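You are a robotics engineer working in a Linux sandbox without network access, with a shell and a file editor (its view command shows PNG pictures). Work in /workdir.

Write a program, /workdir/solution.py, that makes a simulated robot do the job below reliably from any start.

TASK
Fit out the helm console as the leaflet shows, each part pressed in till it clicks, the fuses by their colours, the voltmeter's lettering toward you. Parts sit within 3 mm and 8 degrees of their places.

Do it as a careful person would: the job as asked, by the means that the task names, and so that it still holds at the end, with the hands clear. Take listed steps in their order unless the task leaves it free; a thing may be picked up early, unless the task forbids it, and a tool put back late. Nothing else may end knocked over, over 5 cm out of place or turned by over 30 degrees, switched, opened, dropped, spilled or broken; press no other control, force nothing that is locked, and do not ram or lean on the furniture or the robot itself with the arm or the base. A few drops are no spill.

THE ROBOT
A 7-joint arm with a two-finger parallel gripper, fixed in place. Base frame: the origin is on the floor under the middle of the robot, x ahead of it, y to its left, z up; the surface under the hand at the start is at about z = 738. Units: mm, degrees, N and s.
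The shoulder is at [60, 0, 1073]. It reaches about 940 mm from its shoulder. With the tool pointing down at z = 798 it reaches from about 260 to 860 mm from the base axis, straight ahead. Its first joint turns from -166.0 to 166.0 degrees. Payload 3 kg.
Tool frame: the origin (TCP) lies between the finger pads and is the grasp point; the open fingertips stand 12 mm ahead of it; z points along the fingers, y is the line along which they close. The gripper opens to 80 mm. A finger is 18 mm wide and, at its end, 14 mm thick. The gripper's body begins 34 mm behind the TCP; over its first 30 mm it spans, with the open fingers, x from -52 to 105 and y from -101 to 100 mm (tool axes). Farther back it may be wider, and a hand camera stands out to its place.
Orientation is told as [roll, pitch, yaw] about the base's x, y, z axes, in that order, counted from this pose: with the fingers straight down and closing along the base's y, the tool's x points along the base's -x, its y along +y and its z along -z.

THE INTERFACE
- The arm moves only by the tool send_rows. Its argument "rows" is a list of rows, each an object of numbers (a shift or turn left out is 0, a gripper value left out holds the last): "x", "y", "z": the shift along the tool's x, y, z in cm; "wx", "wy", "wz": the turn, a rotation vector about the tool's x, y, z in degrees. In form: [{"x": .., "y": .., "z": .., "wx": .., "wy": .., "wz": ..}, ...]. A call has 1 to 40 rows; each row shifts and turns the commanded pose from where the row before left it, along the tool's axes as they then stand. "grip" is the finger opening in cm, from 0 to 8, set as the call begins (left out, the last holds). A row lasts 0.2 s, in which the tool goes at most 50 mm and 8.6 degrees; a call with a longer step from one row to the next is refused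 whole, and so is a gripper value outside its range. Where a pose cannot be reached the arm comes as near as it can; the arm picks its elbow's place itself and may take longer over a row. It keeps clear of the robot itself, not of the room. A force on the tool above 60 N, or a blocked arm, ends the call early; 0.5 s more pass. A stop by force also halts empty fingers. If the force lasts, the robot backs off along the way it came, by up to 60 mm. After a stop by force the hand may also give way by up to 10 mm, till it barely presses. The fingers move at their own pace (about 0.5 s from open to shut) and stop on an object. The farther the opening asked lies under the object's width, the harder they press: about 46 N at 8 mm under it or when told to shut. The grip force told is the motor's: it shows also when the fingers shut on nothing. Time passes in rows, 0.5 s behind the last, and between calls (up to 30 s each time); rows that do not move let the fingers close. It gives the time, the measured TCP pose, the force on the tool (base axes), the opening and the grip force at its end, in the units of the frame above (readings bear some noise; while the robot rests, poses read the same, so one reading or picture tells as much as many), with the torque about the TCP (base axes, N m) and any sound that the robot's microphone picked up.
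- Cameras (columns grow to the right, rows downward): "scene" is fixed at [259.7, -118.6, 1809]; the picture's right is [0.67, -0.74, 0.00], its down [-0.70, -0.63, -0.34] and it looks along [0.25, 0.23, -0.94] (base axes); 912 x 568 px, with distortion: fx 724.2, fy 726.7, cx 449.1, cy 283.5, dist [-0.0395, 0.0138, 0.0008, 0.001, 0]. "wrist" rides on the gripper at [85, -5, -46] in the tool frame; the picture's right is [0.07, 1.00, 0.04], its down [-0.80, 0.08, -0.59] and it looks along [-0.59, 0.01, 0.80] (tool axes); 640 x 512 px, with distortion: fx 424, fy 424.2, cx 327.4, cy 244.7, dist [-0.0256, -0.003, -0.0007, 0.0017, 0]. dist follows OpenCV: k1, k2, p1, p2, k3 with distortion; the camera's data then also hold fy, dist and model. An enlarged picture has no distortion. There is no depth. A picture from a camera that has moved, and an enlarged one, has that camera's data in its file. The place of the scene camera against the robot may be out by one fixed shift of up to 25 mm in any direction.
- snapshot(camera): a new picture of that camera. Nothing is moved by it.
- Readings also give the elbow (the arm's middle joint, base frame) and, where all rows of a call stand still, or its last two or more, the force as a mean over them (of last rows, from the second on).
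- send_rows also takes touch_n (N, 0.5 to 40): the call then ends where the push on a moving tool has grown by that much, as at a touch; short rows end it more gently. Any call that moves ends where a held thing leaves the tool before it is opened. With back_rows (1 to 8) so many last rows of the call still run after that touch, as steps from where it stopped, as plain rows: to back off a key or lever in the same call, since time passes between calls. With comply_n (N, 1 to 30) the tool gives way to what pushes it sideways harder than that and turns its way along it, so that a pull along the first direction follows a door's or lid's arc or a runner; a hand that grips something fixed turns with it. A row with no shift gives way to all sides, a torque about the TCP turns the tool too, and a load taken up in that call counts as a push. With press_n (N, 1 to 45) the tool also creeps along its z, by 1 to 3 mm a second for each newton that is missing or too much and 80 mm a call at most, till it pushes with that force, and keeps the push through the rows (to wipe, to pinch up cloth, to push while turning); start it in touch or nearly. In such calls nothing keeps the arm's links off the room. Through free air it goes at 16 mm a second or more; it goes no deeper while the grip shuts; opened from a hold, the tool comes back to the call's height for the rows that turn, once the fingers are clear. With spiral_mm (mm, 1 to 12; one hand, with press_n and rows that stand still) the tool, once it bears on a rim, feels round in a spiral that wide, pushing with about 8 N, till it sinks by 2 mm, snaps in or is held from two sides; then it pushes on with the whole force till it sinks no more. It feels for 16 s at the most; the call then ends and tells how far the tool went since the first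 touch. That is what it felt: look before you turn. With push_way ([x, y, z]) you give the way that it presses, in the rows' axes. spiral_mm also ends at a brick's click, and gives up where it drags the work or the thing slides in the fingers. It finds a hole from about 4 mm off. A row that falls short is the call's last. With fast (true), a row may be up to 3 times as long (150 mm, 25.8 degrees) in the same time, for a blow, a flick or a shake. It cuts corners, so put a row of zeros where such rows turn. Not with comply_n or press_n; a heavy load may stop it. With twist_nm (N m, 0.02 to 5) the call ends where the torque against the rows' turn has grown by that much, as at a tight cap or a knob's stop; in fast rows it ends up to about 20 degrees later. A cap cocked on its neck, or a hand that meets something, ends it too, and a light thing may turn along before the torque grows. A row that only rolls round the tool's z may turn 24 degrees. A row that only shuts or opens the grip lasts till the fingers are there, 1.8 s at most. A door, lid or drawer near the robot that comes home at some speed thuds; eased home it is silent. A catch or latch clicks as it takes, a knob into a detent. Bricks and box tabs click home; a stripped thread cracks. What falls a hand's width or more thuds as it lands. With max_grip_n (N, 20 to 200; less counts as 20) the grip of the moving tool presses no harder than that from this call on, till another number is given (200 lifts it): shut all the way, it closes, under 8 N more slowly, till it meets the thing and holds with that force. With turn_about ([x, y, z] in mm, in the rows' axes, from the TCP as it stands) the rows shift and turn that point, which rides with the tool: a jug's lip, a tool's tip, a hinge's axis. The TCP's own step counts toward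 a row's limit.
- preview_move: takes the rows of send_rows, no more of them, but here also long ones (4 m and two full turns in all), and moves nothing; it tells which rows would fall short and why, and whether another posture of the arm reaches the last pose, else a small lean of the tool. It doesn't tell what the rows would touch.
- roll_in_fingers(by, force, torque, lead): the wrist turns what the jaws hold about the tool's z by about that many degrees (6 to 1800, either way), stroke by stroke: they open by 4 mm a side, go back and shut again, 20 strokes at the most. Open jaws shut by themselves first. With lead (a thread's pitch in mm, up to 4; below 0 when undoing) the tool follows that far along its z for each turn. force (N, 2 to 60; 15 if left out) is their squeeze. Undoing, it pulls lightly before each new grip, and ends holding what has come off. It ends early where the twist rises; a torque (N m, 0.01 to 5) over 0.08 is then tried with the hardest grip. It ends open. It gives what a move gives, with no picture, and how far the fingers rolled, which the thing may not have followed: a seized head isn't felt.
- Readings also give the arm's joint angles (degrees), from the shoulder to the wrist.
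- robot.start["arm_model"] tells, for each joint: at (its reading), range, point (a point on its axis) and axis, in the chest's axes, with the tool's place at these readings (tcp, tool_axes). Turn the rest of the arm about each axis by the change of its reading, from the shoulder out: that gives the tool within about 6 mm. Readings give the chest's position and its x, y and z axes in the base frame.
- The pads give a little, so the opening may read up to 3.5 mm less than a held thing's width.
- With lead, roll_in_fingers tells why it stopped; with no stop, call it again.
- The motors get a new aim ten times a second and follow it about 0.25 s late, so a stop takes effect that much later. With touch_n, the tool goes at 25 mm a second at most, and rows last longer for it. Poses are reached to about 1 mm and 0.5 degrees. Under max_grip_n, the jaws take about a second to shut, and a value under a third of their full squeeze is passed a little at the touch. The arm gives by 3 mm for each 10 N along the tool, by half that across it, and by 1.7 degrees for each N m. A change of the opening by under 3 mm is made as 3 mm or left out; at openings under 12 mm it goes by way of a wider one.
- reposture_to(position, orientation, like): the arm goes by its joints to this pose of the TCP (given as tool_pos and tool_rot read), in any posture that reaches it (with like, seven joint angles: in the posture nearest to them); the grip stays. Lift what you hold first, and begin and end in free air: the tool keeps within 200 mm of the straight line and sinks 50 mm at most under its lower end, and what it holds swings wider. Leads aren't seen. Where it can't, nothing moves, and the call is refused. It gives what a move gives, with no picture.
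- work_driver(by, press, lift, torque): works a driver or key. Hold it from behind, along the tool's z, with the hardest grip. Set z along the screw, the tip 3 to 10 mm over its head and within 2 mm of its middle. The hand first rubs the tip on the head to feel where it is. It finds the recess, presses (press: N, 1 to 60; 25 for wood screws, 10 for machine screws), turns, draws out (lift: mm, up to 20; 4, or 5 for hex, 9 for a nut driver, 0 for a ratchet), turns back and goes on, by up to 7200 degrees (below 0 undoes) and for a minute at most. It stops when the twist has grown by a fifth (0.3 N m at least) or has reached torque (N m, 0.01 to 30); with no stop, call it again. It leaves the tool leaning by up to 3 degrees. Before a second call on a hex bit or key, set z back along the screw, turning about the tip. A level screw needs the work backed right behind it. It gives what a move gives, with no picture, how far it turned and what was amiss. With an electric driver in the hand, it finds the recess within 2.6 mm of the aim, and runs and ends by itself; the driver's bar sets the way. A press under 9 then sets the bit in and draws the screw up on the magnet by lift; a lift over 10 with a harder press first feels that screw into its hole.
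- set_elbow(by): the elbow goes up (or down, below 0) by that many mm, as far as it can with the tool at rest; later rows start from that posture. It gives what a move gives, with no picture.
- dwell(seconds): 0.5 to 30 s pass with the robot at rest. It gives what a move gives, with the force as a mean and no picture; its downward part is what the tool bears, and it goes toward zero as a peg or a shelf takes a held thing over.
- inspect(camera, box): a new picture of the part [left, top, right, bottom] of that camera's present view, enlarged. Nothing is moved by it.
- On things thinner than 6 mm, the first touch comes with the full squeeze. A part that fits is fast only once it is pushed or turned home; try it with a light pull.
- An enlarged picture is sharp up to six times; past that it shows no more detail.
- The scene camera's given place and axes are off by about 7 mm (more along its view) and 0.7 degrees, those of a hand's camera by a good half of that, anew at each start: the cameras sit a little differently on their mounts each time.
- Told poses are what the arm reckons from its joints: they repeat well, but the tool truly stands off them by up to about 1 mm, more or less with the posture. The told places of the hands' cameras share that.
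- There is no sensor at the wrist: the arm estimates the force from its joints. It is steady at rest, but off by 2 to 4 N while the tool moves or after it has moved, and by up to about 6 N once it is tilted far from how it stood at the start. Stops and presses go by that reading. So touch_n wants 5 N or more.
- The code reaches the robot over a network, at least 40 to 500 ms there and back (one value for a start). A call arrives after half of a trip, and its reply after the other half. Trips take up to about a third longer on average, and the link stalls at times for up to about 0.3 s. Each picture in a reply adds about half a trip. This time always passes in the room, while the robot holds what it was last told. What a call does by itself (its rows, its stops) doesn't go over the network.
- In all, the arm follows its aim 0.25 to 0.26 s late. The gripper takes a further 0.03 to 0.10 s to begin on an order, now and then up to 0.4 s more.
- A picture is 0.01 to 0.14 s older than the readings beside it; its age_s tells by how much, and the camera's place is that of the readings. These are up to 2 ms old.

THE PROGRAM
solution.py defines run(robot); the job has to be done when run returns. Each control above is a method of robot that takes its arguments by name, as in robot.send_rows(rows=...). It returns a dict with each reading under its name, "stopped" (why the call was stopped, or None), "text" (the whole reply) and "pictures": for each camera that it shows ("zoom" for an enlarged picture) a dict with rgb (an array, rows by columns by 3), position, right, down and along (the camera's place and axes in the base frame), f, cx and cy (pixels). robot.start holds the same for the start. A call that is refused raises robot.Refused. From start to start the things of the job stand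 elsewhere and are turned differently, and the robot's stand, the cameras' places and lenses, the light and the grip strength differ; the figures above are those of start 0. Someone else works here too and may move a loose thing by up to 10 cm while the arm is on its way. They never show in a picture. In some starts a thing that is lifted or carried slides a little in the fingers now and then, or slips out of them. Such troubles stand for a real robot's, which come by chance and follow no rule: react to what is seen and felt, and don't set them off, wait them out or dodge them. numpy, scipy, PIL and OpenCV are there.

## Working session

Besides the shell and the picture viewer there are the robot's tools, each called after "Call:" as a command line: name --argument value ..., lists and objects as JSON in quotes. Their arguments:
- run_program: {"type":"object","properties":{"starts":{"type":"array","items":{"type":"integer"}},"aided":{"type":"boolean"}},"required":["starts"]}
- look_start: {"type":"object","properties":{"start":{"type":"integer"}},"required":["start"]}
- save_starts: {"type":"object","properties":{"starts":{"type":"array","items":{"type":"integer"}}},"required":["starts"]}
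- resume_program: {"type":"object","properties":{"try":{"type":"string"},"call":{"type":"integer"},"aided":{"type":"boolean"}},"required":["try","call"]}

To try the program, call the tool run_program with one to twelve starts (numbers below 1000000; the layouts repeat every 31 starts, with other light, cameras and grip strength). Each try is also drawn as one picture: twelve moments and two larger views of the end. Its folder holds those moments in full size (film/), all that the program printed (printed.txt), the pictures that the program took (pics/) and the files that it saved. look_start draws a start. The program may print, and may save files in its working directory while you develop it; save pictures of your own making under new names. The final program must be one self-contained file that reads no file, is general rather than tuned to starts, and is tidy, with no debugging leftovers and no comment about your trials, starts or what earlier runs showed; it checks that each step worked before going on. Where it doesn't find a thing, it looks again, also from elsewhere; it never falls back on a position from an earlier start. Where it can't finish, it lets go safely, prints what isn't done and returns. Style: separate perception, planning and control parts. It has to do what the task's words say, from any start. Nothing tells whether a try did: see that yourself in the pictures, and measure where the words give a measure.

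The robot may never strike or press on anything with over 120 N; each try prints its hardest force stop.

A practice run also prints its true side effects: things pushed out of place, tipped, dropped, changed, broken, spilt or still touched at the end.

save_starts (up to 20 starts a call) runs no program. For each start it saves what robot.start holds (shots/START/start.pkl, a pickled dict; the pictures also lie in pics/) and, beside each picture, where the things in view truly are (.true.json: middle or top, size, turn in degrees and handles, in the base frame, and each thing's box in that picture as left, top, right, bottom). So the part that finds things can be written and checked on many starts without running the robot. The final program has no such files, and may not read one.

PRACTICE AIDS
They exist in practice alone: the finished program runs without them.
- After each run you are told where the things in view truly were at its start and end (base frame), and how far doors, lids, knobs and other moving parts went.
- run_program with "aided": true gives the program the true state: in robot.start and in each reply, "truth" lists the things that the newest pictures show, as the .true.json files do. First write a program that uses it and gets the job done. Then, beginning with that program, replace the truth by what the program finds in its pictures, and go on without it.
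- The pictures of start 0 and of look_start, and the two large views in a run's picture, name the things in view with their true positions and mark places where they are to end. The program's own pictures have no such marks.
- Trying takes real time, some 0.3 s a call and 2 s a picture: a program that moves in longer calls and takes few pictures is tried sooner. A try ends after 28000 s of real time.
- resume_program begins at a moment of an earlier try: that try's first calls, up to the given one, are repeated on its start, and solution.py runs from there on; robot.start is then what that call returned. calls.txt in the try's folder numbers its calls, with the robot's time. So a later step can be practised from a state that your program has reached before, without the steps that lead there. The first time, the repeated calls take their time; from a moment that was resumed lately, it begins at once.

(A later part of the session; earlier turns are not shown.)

View /workdir/runs/067_start297/film.png

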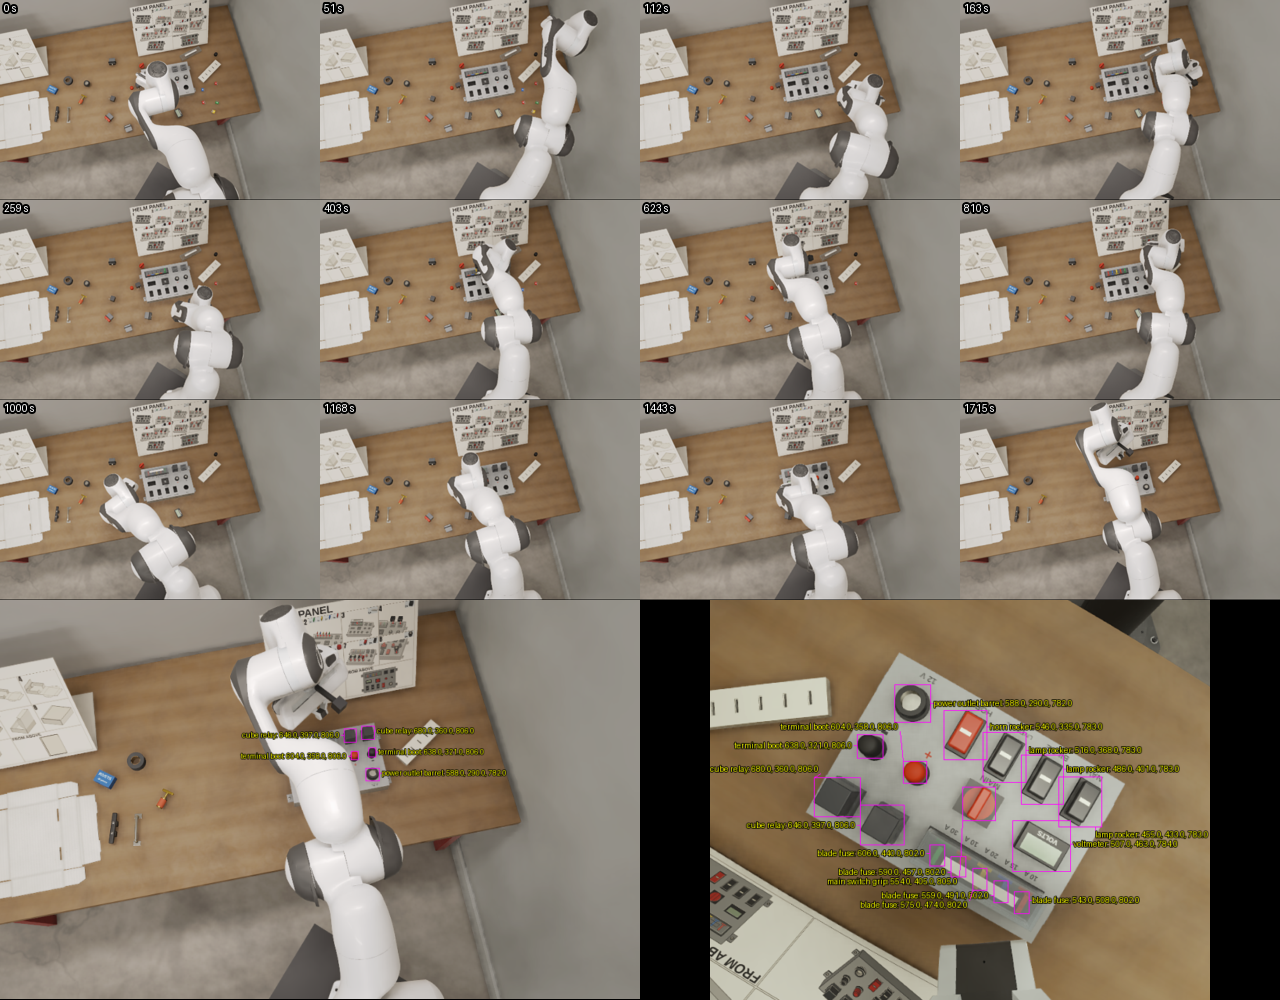

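Call:
run_program --starts '[312,314,316,319,321,323,326,328,331,334,337,339]'

```text
start 312: the program ran to its end; ended at 1663 s after 974 calls; force stops 0; side effects: none; picture: runs/068_start312/film.png
truly, at the start (base frame, mm): lamp rocker middle [325.0, 828.0, 761.0], turned -163.0 degrees; lamp rocker middle [176.0, 618.0, 761.0], turned -84.0 degrees; lamp rocker middle [18.0, 600.0, 761.0], turned -91.0 degrees; horn rocker middle [331.0, 718.0, 761.0], turned -171.0 degrees; voltmeter middle [120.0, 531.0, 763.0], turned 24.0 degrees; power outlet barrel middle [256.0, 687.0, 769.0], turned -166.0 degrees; main switch grip middle [290.0, 343.0, 765.0], turned -133.0 degrees; cube relay middle [173.0, 402.0, 763.0], turned -71.0 degrees; cube relay middle [217.0, 568.0, 763.0], turned 108.0 degrees; terminal boot middle [327.0, 226.0, 759.0], turned 173.0 degrees; terminal boot middle [399.0, 201.0, 759.0], turned 93.0 degrees; blade fuse middle [436.0, 241.0, 751.0], turned -45.0 degrees; blade fuse middle [617.0, 359.0, 751.0], turned 14.0 degrees; blade fuse middle [609.0, 90.0, 751.0], turned -78.0 degrees; blade fuse middle [528.0, 288.0, 751.0], turned 1.0 degrees; blade fuse middle [560.0, 157.0, 751.0], turned 149.0 degrees
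truly, at the end (base frame, mm): lamp rocker middle [368.0, 402.0, 786.0], turned -38.0 degrees; lamp rocker middle [292.0, 462.0, 786.0], turned 142.0 degrees; lamp rocker middle [330.0, 432.0, 786.0], turned 142.0 degrees; horn rocker middle [406.0, 372.0, 786.0], turned -38.0 degrees; voltmeter middle [342.0, 503.0, 787.0], turned -38.0 degrees; power outlet barrel middle [459.0, 331.0, 784.0], turned 158.0 degrees; main switch grip middle [403.0, 448.0, 809.0], turned 142.0 degrees; cube relay middle [546.0, 422.0, 811.0], turned -38.0 degrees; cube relay middle [503.0, 455.0, 811.0], turned -39.0 degrees; terminal boot middle [464.0, 407.0, 810.0], turned -77.0 degrees; terminal boot middle [507.0, 373.0, 810.0], turned 59.0 degrees; blade fuse middle [433.0, 510.0, 806.0], turned -38.0 degrees; blade fuse middle [393.0, 541.0, 806.0], turned -39.0 degrees; blade fuse middle [413.0, 526.0, 806.0], turned -38.0 degrees; blade fuse middle [374.0, 557.0, 806.0], turned -39.0 degrees; blade fuse middle [453.0, 494.0, 806.0], turned -38.0 degrees
black relay: the part slipped out of the fingers
black relay: the part is not as it was seen
black relay: from close by, the part is not as it was seen
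All parts are pressed home.

start 314: the program ran to its end; ended at 1888 s after 904 calls; force stops 0; side effects: none; picture: runs/068_start314/film.png
truly, at the start (base frame, mm): lamp rocker middle [489.0, 198.0, 754.0], turned -140.0 degrees; lamp rocker middle [517.0, 426.0, 754.0], turned -96.0 degrees; lamp rocker middle [602.0, 372.0, 754.0], turned -133.0 degrees; horn rocker middle [877.0, 339.0, 754.0], turned -123.0 degrees; voltmeter middle [709.0, -352.0, 757.0], turned 85.0 degrees; power outlet barrel middle [764.0, 247.0, 762.0], turned -39.0 degrees; main switch grip middle [452.0, 470.0, 758.0], turned 78.0 degrees; cube relay middle [461.0, 268.0, 756.0], turned 155.0 degrees; cube relay middle [532.0, -133.0, 756.0], turned -23.0 degrees; terminal boot middle [667.0, 386.0, 752.0], turned 175.0 degrees; terminal boot middle [767.0, 399.0, 752.0], turned -140.0 degrees; blade fuse middle [753.0, -278.0, 744.0], turned 101.0 degrees; blade fuse middle [719.0, -159.0, 744.0], turned 7.0 degrees; blade fuse middle [519.0, -186.0, 744.0], turned 95.0 degrees; blade fuse middle [785.0, -165.0, 744.0], turned 134.0 degrees; blade fuse middle [810.0, -217.0, 744.0], turned 170.0 degrees
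truly, at the end (base frame, mm): lamp rocker middle [572.0, 76.0, 778.0], turned 91.0 degrees; lamp rocker middle [571.0, 122.0, 778.0], turned 91.0 degrees; lamp rocker middle [570.0, 168.0, 778.0], turned 91.0 degrees; horn rocker middle [573.0, 29.0, 778.0], turned -89.0 degrees; voltmeter middle [631.0, 156.0, 779.0], turned -89.0 degrees; power outlet barrel middle [574.0, -35.0, 776.0], turned 142.0 degrees; main switch grip middle [627.0, 78.0, 800.0], turned -89.0 degrees; cube relay middle [693.0, 9.0, 802.0], turned -89.0 degrees; cube relay middle [694.0, -44.0, 802.0], turned -89.0 degrees; terminal boot middle [634.0, 7.0, 801.0], turned -4.0 degrees; terminal boot middle [635.0, -45.0, 801.0], turned 43.0 degrees; blade fuse middle [691.0, 94.0, 797.0], turned -89.0 degrees; blade fuse middle [690.0, 142.0, 797.0], turned -89.0 degrees; blade fuse middle [691.0, 118.0, 797.0], turned -89.0 degrees; blade fuse middle [690.0, 166.0, 797.0], turned -88.0 degrees; blade fuse middle [692.0, 69.0, 797.0], turned -89.0 degrees
All parts are pressed home.

start 316: the program ran to its end; ended at 2046 s after 1052 calls; force stops 0; side effects: none; picture: runs/068_start316/film.png
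truly, at the start (base frame, mm): lamp rocker middle [355.0, 742.0, 745.0], turned 153.0 degrees; lamp rocker middle [341.0, 634.0, 745.0], turned 135.0 degrees; lamp rocker middle [299.0, 326.0, 745.0], turned 43.0 degrees; horn rocker middle [505.0, 574.0, 745.0], turned -76.0 degrees; voltmeter middle [426.0, 640.0, 748.0], turned -99.0 degrees; power outlet barrel middle [408.0, 811.0, 754.0], turned -58.0 degrees; main switch grip middle [484.0, 137.0, 749.0], turned -127.0 degrees; cube relay middle [156.0, 625.0, 747.0], turned -150.0 degrees; cube relay middle [213.0, 374.0, 747.0], turned -164.0 degrees; terminal boot middle [728.0, 17.0, 743.0], turned -67.0 degrees; terminal boot middle [585.0, 476.0, 743.0], turned 87.0 degrees; blade fuse middle [730.0, 216.0, 735.0], turned -52.0 degrees; blade fuse middle [695.0, 319.0, 735.0], turned -81.0 degrees; blade fuse middle [612.0, 56.0, 735.0], turned 81.0 degrees; blade fuse middle [581.0, 233.0, 735.0], turned 93.0 degrees; blade fuse middle [556.0, 92.0, 735.0], turned -26.0 degrees
truly, at the end (base frame, mm): lamp rocker middle [433.0, 338.0, 771.0], turned 129.0 degrees; lamp rocker middle [371.0, 415.0, 771.0], turned 129.0 degrees; lamp rocker middle [402.0, 377.0, 771.0], turned 129.0 degrees; horn rocker middle [464.0, 299.0, 771.0], turned -51.0 degrees; voltmeter middle [430.0, 445.0, 772.0], turned -51.0 degrees; power outlet barrel middle [507.0, 245.0, 769.0], turned 71.0 degrees; main switch grip middle [478.0, 376.0, 795.0], turned 129.0 degrees; cube relay middle [614.0, 316.0, 796.0], turned -52.0 degrees; cube relay middle [579.0, 360.0, 796.0], turned -51.0 degrees; terminal boot middle [530.0, 320.0, 796.0], turned 2.0 degrees; terminal boot middle [565.0, 277.0, 796.0], turned 96.0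 degrees; blade fuse middle [522.0, 431.0, 791.0], turned -51.0 degrees; blade fuse middle [490.0, 471.0, 791.0], turned -52.0 degrees; blade fuse middle [506.0, 451.0, 792.0], turned -52.0 degrees; blade fuse middle [474.0, 491.0, 791.0], turned -51.0 degrees; blade fuse middle [539.0, 410.0, 791.0], turned -51.0 degrees
clear cover: the part is not as it was seen
red boot: there is no room for the hand
black rocker: the part is not as it was seen
All parts are pressed home.

start 319: the program ran to its end; ended at 1778 s after 920 calls; force stops 0; side effects: none; picture: runs/068_start319/film.png
truly, at the start (base frame, mm): lamp rocker middle [668.0, 315.0, 744.0], turned -93.0 degrees; lamp rocker middle [397.0, 206.0, 744.0], turned -48.0 degrees; lamp rocker middle [671.0, 406.0, 744.0], turned -177.0 degrees; horn rocker middle [509.0, -408.0, 744.0], turned -57.0 degrees; voltmeter middle [718.0, 183.0, 747.0], turned -26.0 degrees; power outlet barrel middle [457.0, 270.0, 753.0], turned -82.0 degrees; main switch grip middle [842.0, 252.0, 749.0], turned 6.0 degrees; cube relay middle [417.0, -125.0, 747.0], turned 106.0 degrees; cube relay middle [404.0, -11.0, 747.0], turned -55.0 degrees; terminal boot middle [550.0, 294.0, 742.0], turned -133.0 degrees; terminal boot middle [732.0, 321.0, 742.0], turned -19.0 degrees; blade fuse middle [357.0, -294.0, 734.0], turned -31.0 degrees; blade fuse middle [430.0, -187.0, 734.0], turned 2.0 degrees; blade fuse middle [384.0, -354.0, 734.0], turned -73.0 degrees; blade fuse middle [711.0, -191.0, 734.0], turned 56.0 degrees; blade fuse middle [568.0, -326.0, 734.0], turned -177.0 degrees
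truly, at the end (base frame, mm): lamp rocker middle [511.0, 86.0, 770.0], turned 84.0 degrees; lamp rocker middle [516.0, 134.0, 770.0], turned -97.0 degrees; lamp rocker middle [506.0, 37.0, 770.0], turned 84.0 degrees; horn rocker middle [500.0, -12.0, 770.0], turned -96.0 degrees; voltmeter middle [578.0, 114.0, 771.0], turned -96.0 degrees; power outlet barrel middle [493.0, -80.0, 768.0], turned 90.0 degrees; main switch grip middle [564.0, 31.0, 794.0], turned 84.0 degrees; cube relay middle [624.0, -51.0, 795.0], turned -97.0 degrees; cube relay middle [617.0, -106.0, 795.0], turned -96.0 degrees; terminal boot middle [561.0, -43.0, 795.0], turned 42.0 degrees; terminal boot middle [555.0, -98.0, 795.0], turned 159.0 degrees; blade fuse middle [633.0, 39.0, 790.0], turned -96.0 degrees; blade fuse middle [639.0, 90.0, 790.0], turned -96.0 degrees; blade fuse middle [636.0, 65.0, 790.0], turned -96.0 degrees; blade fuse middle [642.0, 115.0, 790.0], turned -96.0 degrees; blade fuse middle [630.0, 14.0, 790.0], turned -96.0 degrees
black relay: the part is not as it was seen
All parts are pressed home.

start 321: the program ran to its end; ended at 1881 s after 984 calls; force stops 0; side effects: none; picture: runs/068_start321/film.png
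truly, at the start (base frame, mm): lamp rocker middle [599.0, 493.0, 760.0], turned 90.0 degrees; lamp rocker middle [208.0, 576.0, 760.0], turned -31.0 degrees; lamp rocker middle [172.0, 519.0, 760.0], turned 157.0 degrees; horn rocker middle [304.0, 322.0, 760.0], turned -143.0 degrees; voltmeter middle [279.0, 618.0, 763.0], turned -54.0 degrees; power outlet barrel middle [393.0, 721.0, 768.0], turned 170.0 degrees; main switch grip middle [760.0, 375.0, 764.0], turned -65.0 degrees; cube relay middle [196.0, 438.0, 762.0], turned -15.0 degrees; cube relay middle [566.0, 67.0, 762.0], turned -163.0 degrees; terminal boot middle [380.0, 587.0, 758.0], turned 152.0 degrees; terminal boot middle [518.0, 518.0, 758.0], turned -30.0 degrees; blade fuse middle [703.0, 118.0, 751.0], turned 78.0 degrees; blade fuse middle [437.0, 155.0, 751.0], turned 6.0 degrees; blade fuse middle [805.0, 88.0, 751.0], turned 13.0 degrees; blade fuse middle [521.0, 214.0, 751.0], turned -161.0 degrees; blade fuse middle [606.0, 183.0, 751.0], turned 138.0 degrees
truly, at the end (base frame, mm): lamp rocker middle [440.0, 363.0, 784.0], turned 138.0 degrees; lamp rocker middle [405.0, 394.0, 784.0], turned 138.0 degrees; lamp rocker middle [371.0, 424.0, 784.0], turned 138.0 degrees; horn rocker middle [474.0, 332.0, 784.0], turned -42.0 degrees; voltmeter middle [421.0, 460.0, 785.0], turned -42.0 degrees; power outlet barrel middle [521.0, 289.0, 782.0], turned 126.0 degrees; main switch grip middle [476.0, 404.0, 806.0], turned 138.0 degrees; cube relay middle [609.0, 370.0, 808.0], turned -42.0 degrees; cube relay middle [571.0, 405.0, 808.0], turned -42.0 degrees; terminal boot middle [531.0, 361.0, 807.0], turned 16.0 degrees; terminal boot middle [569.0, 326.0, 807.0], turned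 168.0 degrees; blade fuse middle [508.0, 461.0, 803.0], turned -42.0 degrees; blade fuse middle [472.0, 493.0, 803.0], turned -42.0 degrees; blade fuse middle [490.0, 477.0, 803.0], turned -42.0 degrees; blade fuse middle [454.0, 509.0, 803.0], turned 138.0 degrees; blade fuse middle [526.0, 445.0, 803.0], turned -42.0 degrees
red fuse: the arm stopped on its way: the held thing left the tool; the commanded pose is now the measured one
All parts are pressed home.

start 323: the program ran to its end; ended at 1786 s after 893 calls; force stops 0; side effects: none; picture: runs/068_start323/film.png
truly, at the start (base frame, mm): lamp rocker middle [377.0, 510.0, 752.0], turned -13.0 degrees; lamp rocker middle [329.0, 269.0, 752.0], turned 180.0 degrees; lamp rocker middle [592.0, 466.0, 752.0], turned 83.0 degrees; horn rocker middle [319.0, 698.0, 752.0], turned 95.0 degrees; voltmeter middle [470.0, 138.0, 754.0], turned 133.0 degrees; power outlet barrel middle [221.0, 360.0, 759.0], turned 174.0 degrees; main switch grip middle [100.0, 605.0, 756.0], turned 44.0 degrees; cube relay middle [311.0, 419.0, 754.0], turned 122.0 degrees; cube relay middle [515.0, 652.0, 754.0], turned -156.0 degrees; terminal boot middle [388.0, 188.0, 750.0], turned 79.0 degrees; terminal boot middle [287.0, 592.0, 750.0], turned 92.0 degrees; blade fuse middle [658.0, 158.0, 755.0], turned 131.0 degrees; blade fuse middle [714.0, 91.0, 755.0], turned 131.0 degrees; blade fuse middle [646.0, -74.0, 742.0], turned -28.0 degrees; blade fuse middle [439.0, 192.0, 742.0], turned -131.0 degrees; blade fuse middle [508.0, 51.0, 742.0], turned 90.0 degrees
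truly, at the end (base frame, mm): lamp rocker middle [390.0, 372.0, 775.0], turned 130.0 degrees; lamp rocker middle [419.0, 338.0, 775.0], turned -50.0 degrees; lamp rocker middle [447.0, 304.0, 775.0], turned 130.0 degrees; horn rocker middle [476.0, 270.0, 775.0], turned -50.0 degrees; voltmeter middle [442.0, 400.0, 776.0], turned -50.0 degrees; power outlet barrel middle [516.0, 223.0, 773.0], turned 6.0 degrees; main switch grip middle [487.0, 339.0, 796.0], turned 130.0 degrees; cube relay middle [578.0, 327.0, 797.0], turned -50.0 degrees; cube relay middle [611.0, 289.0, 797.0], turned -50.0 degrees; terminal boot middle [535.0, 291.0, 797.0], turned -62.0 degrees; terminal boot middle [567.0, 252.0, 797.0], turned 44.0 degrees; blade fuse middle [526.0, 389.0, 793.0], turned -50.0 degrees; blade fuse middle [496.0, 425.0, 793.0], turned -50.0 degrees; blade fuse middle [511.0, 407.0, 793.0], turned -50.0 degrees; blade fuse middle [481.0, 442.0, 793.0], turned -50.0 degrees; blade fuse middle [541.0, 372.0, 793.0], turned -50.0 degrees
All parts are pressed home.

start 326: the program ran to its end; ended at 1534 s after 891 calls; force stops 0; side effects: none; picture: runs/068_start326/film.png
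truly, at the start (base frame, mm): lamp rocker middle [120.0, 523.0, 747.0], turned 12.0 degrees; lamp rocker middle [644.0, 556.0, 747.0], turned 55.0 degrees; lamp rocker middle [-62.0, 665.0, 747.0], turned 11.0 degrees; horn rocker middle [37.0, 601.0, 747.0], turned -67.0 degrees; voltmeter middle [134.0, 727.0, 750.0], turned -96.0 degrees; power outlet barrel middle [203.0, 391.0, 755.0], turned -65.0 degrees; main switch grip middle [158.0, 833.0, 751.0], turned -68.0 degrees; cube relay middle [527.0, 501.0, 749.0], turned 14.0 degrees; cube relay middle [44.0, 694.0, 749.0], turned 17.0 degrees; terminal boot middle [71.0, 422.0, 745.0], turned 34.0 degrees; terminal boot middle [126.0, 611.0, 745.0], turned -46.0 degrees; blade fuse middle [681.0, 283.0, 738.0], turned 12.0 degrees; blade fuse middle [484.0, 437.0, 738.0], turned -143.0 degrees; blade fuse middle [547.0, 189.0, 738.0], turned -9.0 degrees; blade fuse middle [493.0, 375.0, 738.0], turned -158.0 degrees; blade fuse middle [381.0, 296.0, 738.0], turned 165.0 degrees
truly, at the end (base frame, mm): lamp rocker middle [205.0, 520.0, 770.0], turned 138.0 degrees; lamp rocker middle [238.0, 490.0, 770.0], turned -41.0 degrees; lamp rocker middle [271.0, 461.0, 770.0], turned 139.0 degrees; horn rocker middle [305.0, 431.0, 770.0], turned -42.0 degrees; voltmeter middle [253.0, 555.0, 771.0], turned -42.0 degrees; power outlet barrel middle [351.0, 390.0, 768.0], turned -106.0 degrees; main switch grip middle [306.0, 501.0, 792.0], turned 138.0 degrees; cube relay middle [435.0, 469.0, 793.0], turned -42.0 degrees; cube relay middle [398.0, 502.0, 793.0], turned -42.0 degrees; terminal boot middle [360.0, 460.0, 793.0], turned -10.0 degrees; terminal boot middle [397.0, 426.0, 793.0], turned -88.0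 degrees; blade fuse middle [285.0, 602.0, 789.0], turned -42.0 degrees; blade fuse middle [302.0, 587.0, 789.0], turned -42.0 degrees; blade fuse middle [320.0, 572.0, 789.0], turned -42.0 degrees; blade fuse middle [337.0, 556.0, 789.0], turned -42.0 degrees; blade fuse middle [354.0, 541.0, 789.0], turned -42.0 degrees
yellow fuse: from close by, the part is not as it was seen
black relay: the part slipped out of the fingers
black rocker: the robot refused a move
black rocker: the robot refused a move
All parts are pressed home.

start 328: the program ran to its end; ended at 1931 s after 1044 calls; force stops 0; side effects: none; picture: runs/068_start328/film.png
truly, at the start (base frame, mm): lamp rocker middle [231.0, 441.0, 760.0], turned -128.0 degrees; lamp rocker middle [346.0, 386.0, 760.0], turned 113.0 degrees; lamp rocker middle [509.0, 735.0, 760.0], turned 37.0 degrees; horn rocker middle [226.0, 564.0, 760.0], turned -11.0 degrees; voltmeter middle [443.0, 252.0, 763.0], turned 57.0 degrees; power outlet barrel middle [319.0, 776.0, 768.0], turned -120.0 degrees; main switch grip middle [575.0, 574.0, 764.0], turned 82.0 degrees; cube relay middle [323.0, 610.0, 762.0], turned 103.0 degrees; cube relay middle [462.0, 524.0, 762.0], turned -125.0 degrees; terminal boot middle [434.0, 552.0, 759.0], turned -15.0 degrees; terminal boot middle [867.0, 245.0, 759.0], turned -140.0 degrees; blade fuse middle [712.0, 154.0, 751.0], turned -67.0 degrees; blade fuse middle [640.0, 199.0, 751.0], turned -66.0 degrees; blade fuse middle [556.0, 98.0, 751.0], turned 97.0 degrees; blade fuse middle [577.0, 161.0, 751.0], turned -46.0 degrees; blade fuse middle [622.0, 101.0, 751.0], turned 9.0 degrees
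truly, at the end (base frame, mm): lamp rocker middle [486.0, 401.0, 783.0], turned 133.0 degrees; lamp rocker middle [516.0, 368.0, 783.0], turned -47.0 degrees; lamp rocker middle [455.0, 433.0, 783.0], turned 133.0 degrees; horn rocker middle [546.0, 335.0, 783.0], turned -48.0 degrees; voltmeter middle [507.0, 463.0, 784.0], turned -47.0 degrees; power outlet barrel middle [588.0, 290.0, 782.0], turned -167.0 degrees; main switch grip middle [554.0, 405.0, 805.0], turned -47.0 degrees; cube relay middle [646.0, 397.0, 806.0], turned -48.0 degrees; cube relay middle [680.0, 360.0, 806.0], turned -47.0 degrees; terminal boot middle [604.0, 358.0, 806.0], turned -153.0 degrees; terminal boot middle [638.0, 321.0, 806.0], turned 80.0 degrees; blade fuse middle [591.0, 457.0, 802.0], turned -47.0 degrees; blade fuse middle [559.0, 491.0, 802.0], turned -48.0 degrees; blade fuse middle [575.0, 474.0, 802.0], turned -47.0 degrees; blade fuse middle [543.0, 508.0, 802.0], turned -47.0 degrees; blade fuse middle [606.0, 440.0, 802.0], turned -48.0 degrees
All parts are pressed home.

start 331: the program ran to its end; ended at 1592 s after 808 calls; force stops 0; side effects: none; picture: runs/068_start331/film.png
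truly, at the start (base frame, mm): lamp rocker middle [112.0, 630.0, 745.0], turned 58.0 degrees; lamp rocker middle [170.0, 710.0, 745.0], turned 41.0 degrees; lamp rocker middle [482.0, 626.0, 745.0], turned -21.0 degrees; horn rocker middle [431.0, 734.0, 745.0], turned -42.0 degrees; voltmeter middle [210.0, 636.0, 748.0], turned 15.0 degrees; power outlet barrel middle [247.0, 491.0, 753.0], turned 73.0 degrees; main switch grip middle [530.0, 177.0, 749.0], turned -93.0 degrees; cube relay middle [207.0, 557.0, 747.0], turned -46.0 degrees; cube relay middle [314.0, 612.0, 747.0], turned 126.0 degrees; terminal boot middle [498.0, 61.0, 743.0], turned -157.0 degrees; terminal boot middle [217.0, 780.0, 743.0], turned -160.0 degrees; blade fuse middle [646.0, 55.0, 736.0], turned 83.0 degrees; blade fuse middle [711.0, 345.0, 736.0], turned -44.0 degrees; blade fuse middle [764.0, 280.0, 736.0], turned -151.0 degrees; blade fuse middle [666.0, 280.0, 748.0], turned 131.0 degrees; blade fuse middle [476.0, 143.0, 736.0], turned 64.0 degrees
truly, at the end (base frame, mm): lamp rocker middle [408.0, 381.0, 769.0], turned 129.0 degrees; lamp rocker middle [351.0, 452.0, 769.0], turned 129.0 degrees; lamp rocker middle [379.0, 417.0, 769.0], turned 129.0 degrees; horn rocker middle [437.0, 346.0, 769.0], turned -51.0 degrees; voltmeter middle [405.0, 479.0, 770.0], turned -51.0 degrees; power outlet barrel middle [477.0, 296.0, 767.0], turned 21.0 degrees; main switch grip middle [450.0, 416.0, 791.0], turned 129.0 degrees; cube relay middle [575.0, 362.0, 792.0], turned -51.0 degrees; cube relay middle [543.0, 402.0, 792.0], turned -51.0 degrees; terminal boot middle [497.0, 365.0, 792.0], turned 66.0 degrees; terminal boot middle [530.0, 325.0, 792.0], turned -89.0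 degrees; blade fuse middle [446.0, 522.0, 788.0], turned -51.0 degrees; blade fuse middle [461.0, 504.0, 788.0], turned -51.0 degrees; blade fuse middle [476.0, 485.0, 788.0], turned -51.0 degrees; blade fuse middle [490.0, 467.0, 788.0], turned -51.0 degrees; blade fuse middle [505.0, 448.0, 788.0], turned -51.0 degrees
All parts are pressed home.

start 334: the program ran to its end; ended at 1854 s after 1111 calls; force stops 0; side effects: none; picture: runs/068_start334/film.png
truly, at the start (base frame, mm): lamp rocker middle [462.0, -89.0, 756.0], turned 172.0 degrees; lamp rocker middle [771.0, -50.0, 756.0], turned -88.0 degrees; lamp rocker middle [561.0, 264.0, 756.0], turned -176.0 degrees; horn rocker middle [497.0, 210.0, 756.0], turned -135.0 degrees; voltmeter middle [672.0, 78.0, 758.0], turned -161.0 degrees; power outlet barrel middle [861.0, 156.0, 764.0], turned -90.0 degrees; main switch grip middle [742.0, 170.0, 760.0], turned 106.0 degrees; cube relay middle [505.0, -16.0, 758.0], turned -101.0 degrees; cube relay middle [615.0, 128.0, 758.0], turned -21.0 degrees; terminal boot middle [839.0, 222.0, 754.0], turned -117.0 degrees; terminal boot middle [649.0, -535.0, 754.0], turned -8.0 degrees; blade fuse middle [738.0, -380.0, 746.0], turned -141.0 degrees; blade fuse middle [541.0, -314.0, 746.0], turned 169.0 degrees; blade fuse middle [434.0, -381.0, 746.0], turned 141.0 degrees; blade fuse middle [674.0, -394.0, 746.0], turned 22.0 degrees; blade fuse middle [496.0, -340.0, 746.0], turned -24.0 degrees
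truly, at the end (base frame, mm): lamp rocker middle [584.0, -84.0, 779.0], turned -96.0 degrees; lamp rocker middle [579.0, -129.0, 779.0], turned -96.0 degrees; lamp rocker middle [589.0, -39.0, 779.0], turned 84.0 degrees; horn rocker middle [574.0, -174.0, 779.0], turned -96.0 degrees; voltmeter middle [646.0, -58.0, 780.0], turned -96.0 degrees; power outlet barrel middle [567.0, -236.0, 778.0], turned -96.0 degrees; main switch grip middle [633.0, -134.0, 801.0], turned -96.0 degrees; cube relay middle [682.0, -259.0, 802.0], turned -96.0 degrees; cube relay middle [688.0, -209.0, 802.0], turned -96.0 degrees; terminal boot middle [630.0, -203.0, 802.0], turned 27.0 degrees; terminal boot middle [625.0, -253.0, 802.0], turned -132.0 degrees; blade fuse middle [704.0, -57.0, 798.0], turned -96.0 degrees; blade fuse middle [701.0, -80.0, 798.0], turned -96.0 degrees; blade fuse middle [699.0, -103.0, 798.0], turned -96.0 degrees; blade fuse middle [696.0, -127.0, 798.0], turned -96.0 degrees; blade fuse middle [694.0, -150.0, 798.0], turned -96.0 degrees
black rocker: the part does not enter its seat
All parts are pressed home.

start 337: the program ran to its end; ended at 2154 s after 989 calls; force stops 0; side effects: none; picture: runs/068_start337/film.png
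truly, at the start (base frame, mm): lamp rocker middle [803.0, -349.0, 746.0], turned 69.0 degrees; lamp rocker middle [600.0, -224.0, 746.0], turned -92.0 degrees; lamp rocker middle [789.0, -151.0, 746.0], turned 134.0 degrees; horn rocker middle [288.0, -385.0, 746.0], turned -137.0 degrees; voltmeter middle [582.0, -283.0, 748.0], turned 42.0 degrees; power outlet barrel middle [382.0, -279.0, 753.0], turned -121.0 degrees; main switch grip middle [727.0, -372.0, 750.0], turned -153.0 degrees; cube relay middle [772.0, -216.0, 748.0], turned 2.0 degrees; cube relay middle [704.0, -423.0, 748.0], turned 72.0 degrees; terminal boot middle [762.0, -101.0, 744.0], turned 157.0 degrees; terminal boot middle [247.0, -767.0, 744.0], turned -113.0 degrees; blade fuse middle [215.0, -596.0, 737.0], turned -50.0 degrees; blade fuse middle [411.0, -675.0, 737.0], turned -62.0 degrees; blade fuse middle [130.0, -657.0, 737.0], turned -44.0 degrees; blade fuse middle [347.0, -709.0, 737.0], turned -143.0 degrees; blade fuse middle [346.0, -644.0, 737.0], turned 32.0 degrees
truly, at the end (base frame, mm): lamp rocker middle [445.0, -399.0, 768.0], turned -140.0 degrees; lamp rocker middle [511.0, -344.0, 768.0], turned 40.0 degrees; lamp rocker middle [478.0, -372.0, 768.0], turned -140.0 degrees; horn rocker middle [412.0, -427.0, 768.0], turned -140.0 degrees; voltmeter middle [537.0, -395.0, 769.0], turned -140.0 degrees; power outlet barrel middle [367.0, -466.0, 767.0], turned 9.0 degrees; main switch grip middle [479.0, -438.0, 789.0], turned 40.0 degrees; cube relay middle [467.0, -526.0, 790.0], turned -140.0 degrees; cube relay middle [430.0, -557.0, 790.0], turned -140.0 degrees; terminal boot middle [432.0, -484.0, 790.0], turned 114.0 degrees; terminal boot middle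 [395.0, -515.0, 790.0], turned -41.0 degrees; blade fuse middle [527.0, -475.0, 786.0], turned -140.0 degrees; blade fuse middle [561.0, -446.0, 786.0], turned -140.0 degrees; blade fuse middle [544.0, -461.0, 786.0], turned -140.0 degrees; blade fuse middle [578.0, -432.0, 786.0], turned -140.0 degrees; blade fuse middle [510.0, -489.0, 786.0], turned -140.0 degrees
clear cover: the part did not come along
red rocker: the part slipped out of the fingers
All parts are pressed home.

start 339: the program ran to its end; ended at 1727 s after 935 calls; force stops 0; side effects: none; picture: runs/068_start339/film.png
truly, at the start (base frame, mm): lamp rocker middle [421.0, 268.0, 751.0], turned 172.0 degrees; lamp rocker middle [394.0, 570.0, 751.0], turned -20.0 degrees; lamp rocker middle [475.0, 743.0, 751.0], turned 103.0 degrees; horn rocker middle [846.0, 148.0, 751.0], turned -179.0 degrees; voltmeter middle [641.0, 202.0, 753.0], turned 4.0 degrees; power outlet barrel middle [226.0, 465.0, 759.0], turned 159.0 degrees; main switch grip middle [338.0, 426.0, 755.0], turned 171.0 degrees; cube relay middle [605.0, 575.0, 753.0], turned 106.0 degrees; cube relay middle [234.0, 702.0, 753.0], turned 22.0 degrees; terminal boot middle [463.0, 645.0, 749.0], turned 175.0 degrees; terminal boot middle [394.0, 804.0, 749.0], turned -49.0 degrees; blade fuse middle [726.0, 323.0, 741.0], turned 131.0 degrees; blade fuse middle [757.0, 371.0, 741.0], turned 11.0 degrees; blade fuse middle [871.0, 305.0, 741.0], turned -116.0 degrees; blade fuse middle [581.0, 185.0, 741.0], turned 96.0 degrees; blade fuse middle [722.0, 227.0, 754.0], turned 116.0 degrees
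truly, at the end (base frame, mm): lamp rocker middle [492.0, 381.0, 775.0], turned -45.0 degrees; lamp rocker middle [426.0, 446.0, 775.0], turned 135.0 degrees; lamp rocker middle [459.0, 414.0, 775.0], turned 135.0 degrees; horn rocker middle [525.0, 349.0, 775.0], turned -45.0 degrees; voltmeter middle [478.0, 480.0, 776.0], turned -45.0 degrees; power outlet barrel middle [571.0, 304.0, 773.0], turned 175.0 degrees; main switch grip middle [530.0, 421.0, 797.0], turned -45.0 degrees; cube relay middle [662.0, 381.0, 798.0], turned -44.0 degrees; cube relay middle [625.0, 418.0, 798.0], turned -44.0 degrees; terminal boot middle [584.0, 376.0, 798.0], turned 30.0 degrees; terminal boot middle [621.0, 339.0, 798.0], turned 65.0 degrees; blade fuse middle [513.0, 528.0, 794.0], turned -45.0 degrees; blade fuse middle [531.0, 511.0, 794.0], turned -45.0 degrees; blade fuse middle [548.0, 494.0, 794.0], turned -44.0 degrees; blade fuse middle [565.0, 477.0, 794.0], turned -44.0 degrees; blade fuse middle [582.0, 460.0, 794.0], turned -45.0 degrees
All parts are pressed home.
```

```bash
cd /workdir; cmp solution.py runs/068_start312/solution.py && echo same; L=$(for d in runs/068*; do ls $d/pics/*.png | sort -t/ -k4 -n | tail -1; done); echo $L; cat > /tmp/endm.py <<'EOF'
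import sys
from PIL import Image, ImageDraw
fs=sys.argv[1:]
for part in (0,1):
    M=Image.new('RGB',(3*660,2*620))
    for k,f in enumerate(fs[6*part:6*part+6]):
        im=Image.open(f).convert('RGB').crop((90,25,565,471)).resize((660,620),Image.LANCZOS)
        ImageDraw.Draw(im).text((6,4),f.split('/')[1],fill=(255,255,0),font_size=22)
        M.paste(im,(660*(k%3),620*(k//3)))
    M.save(f'/tmp/end{part}.png')
EOF
python3 /tmp/endm.py $L
```

```text
same
runs/068_start312/pics/1039_wrist.png runs/068_start314/pics/972_wrist.png runs/068_start316/pics/1122_wrist.png runs/068_start319/pics/985_wrist.png runs/068_start321/pics/1051_wrist.png runs/068_start323/pics/959_wrist.png runs/068_start326/pics/954_wrist.png runs/068_start328/pics/1112_wrist.png runs/068_start331/pics/872_wrist.png runs/068_start334/pics/1178_wrist.png runs/068_start337/pics/1058_wrist.png runs/068_start339/pics/999_wrist.png
```

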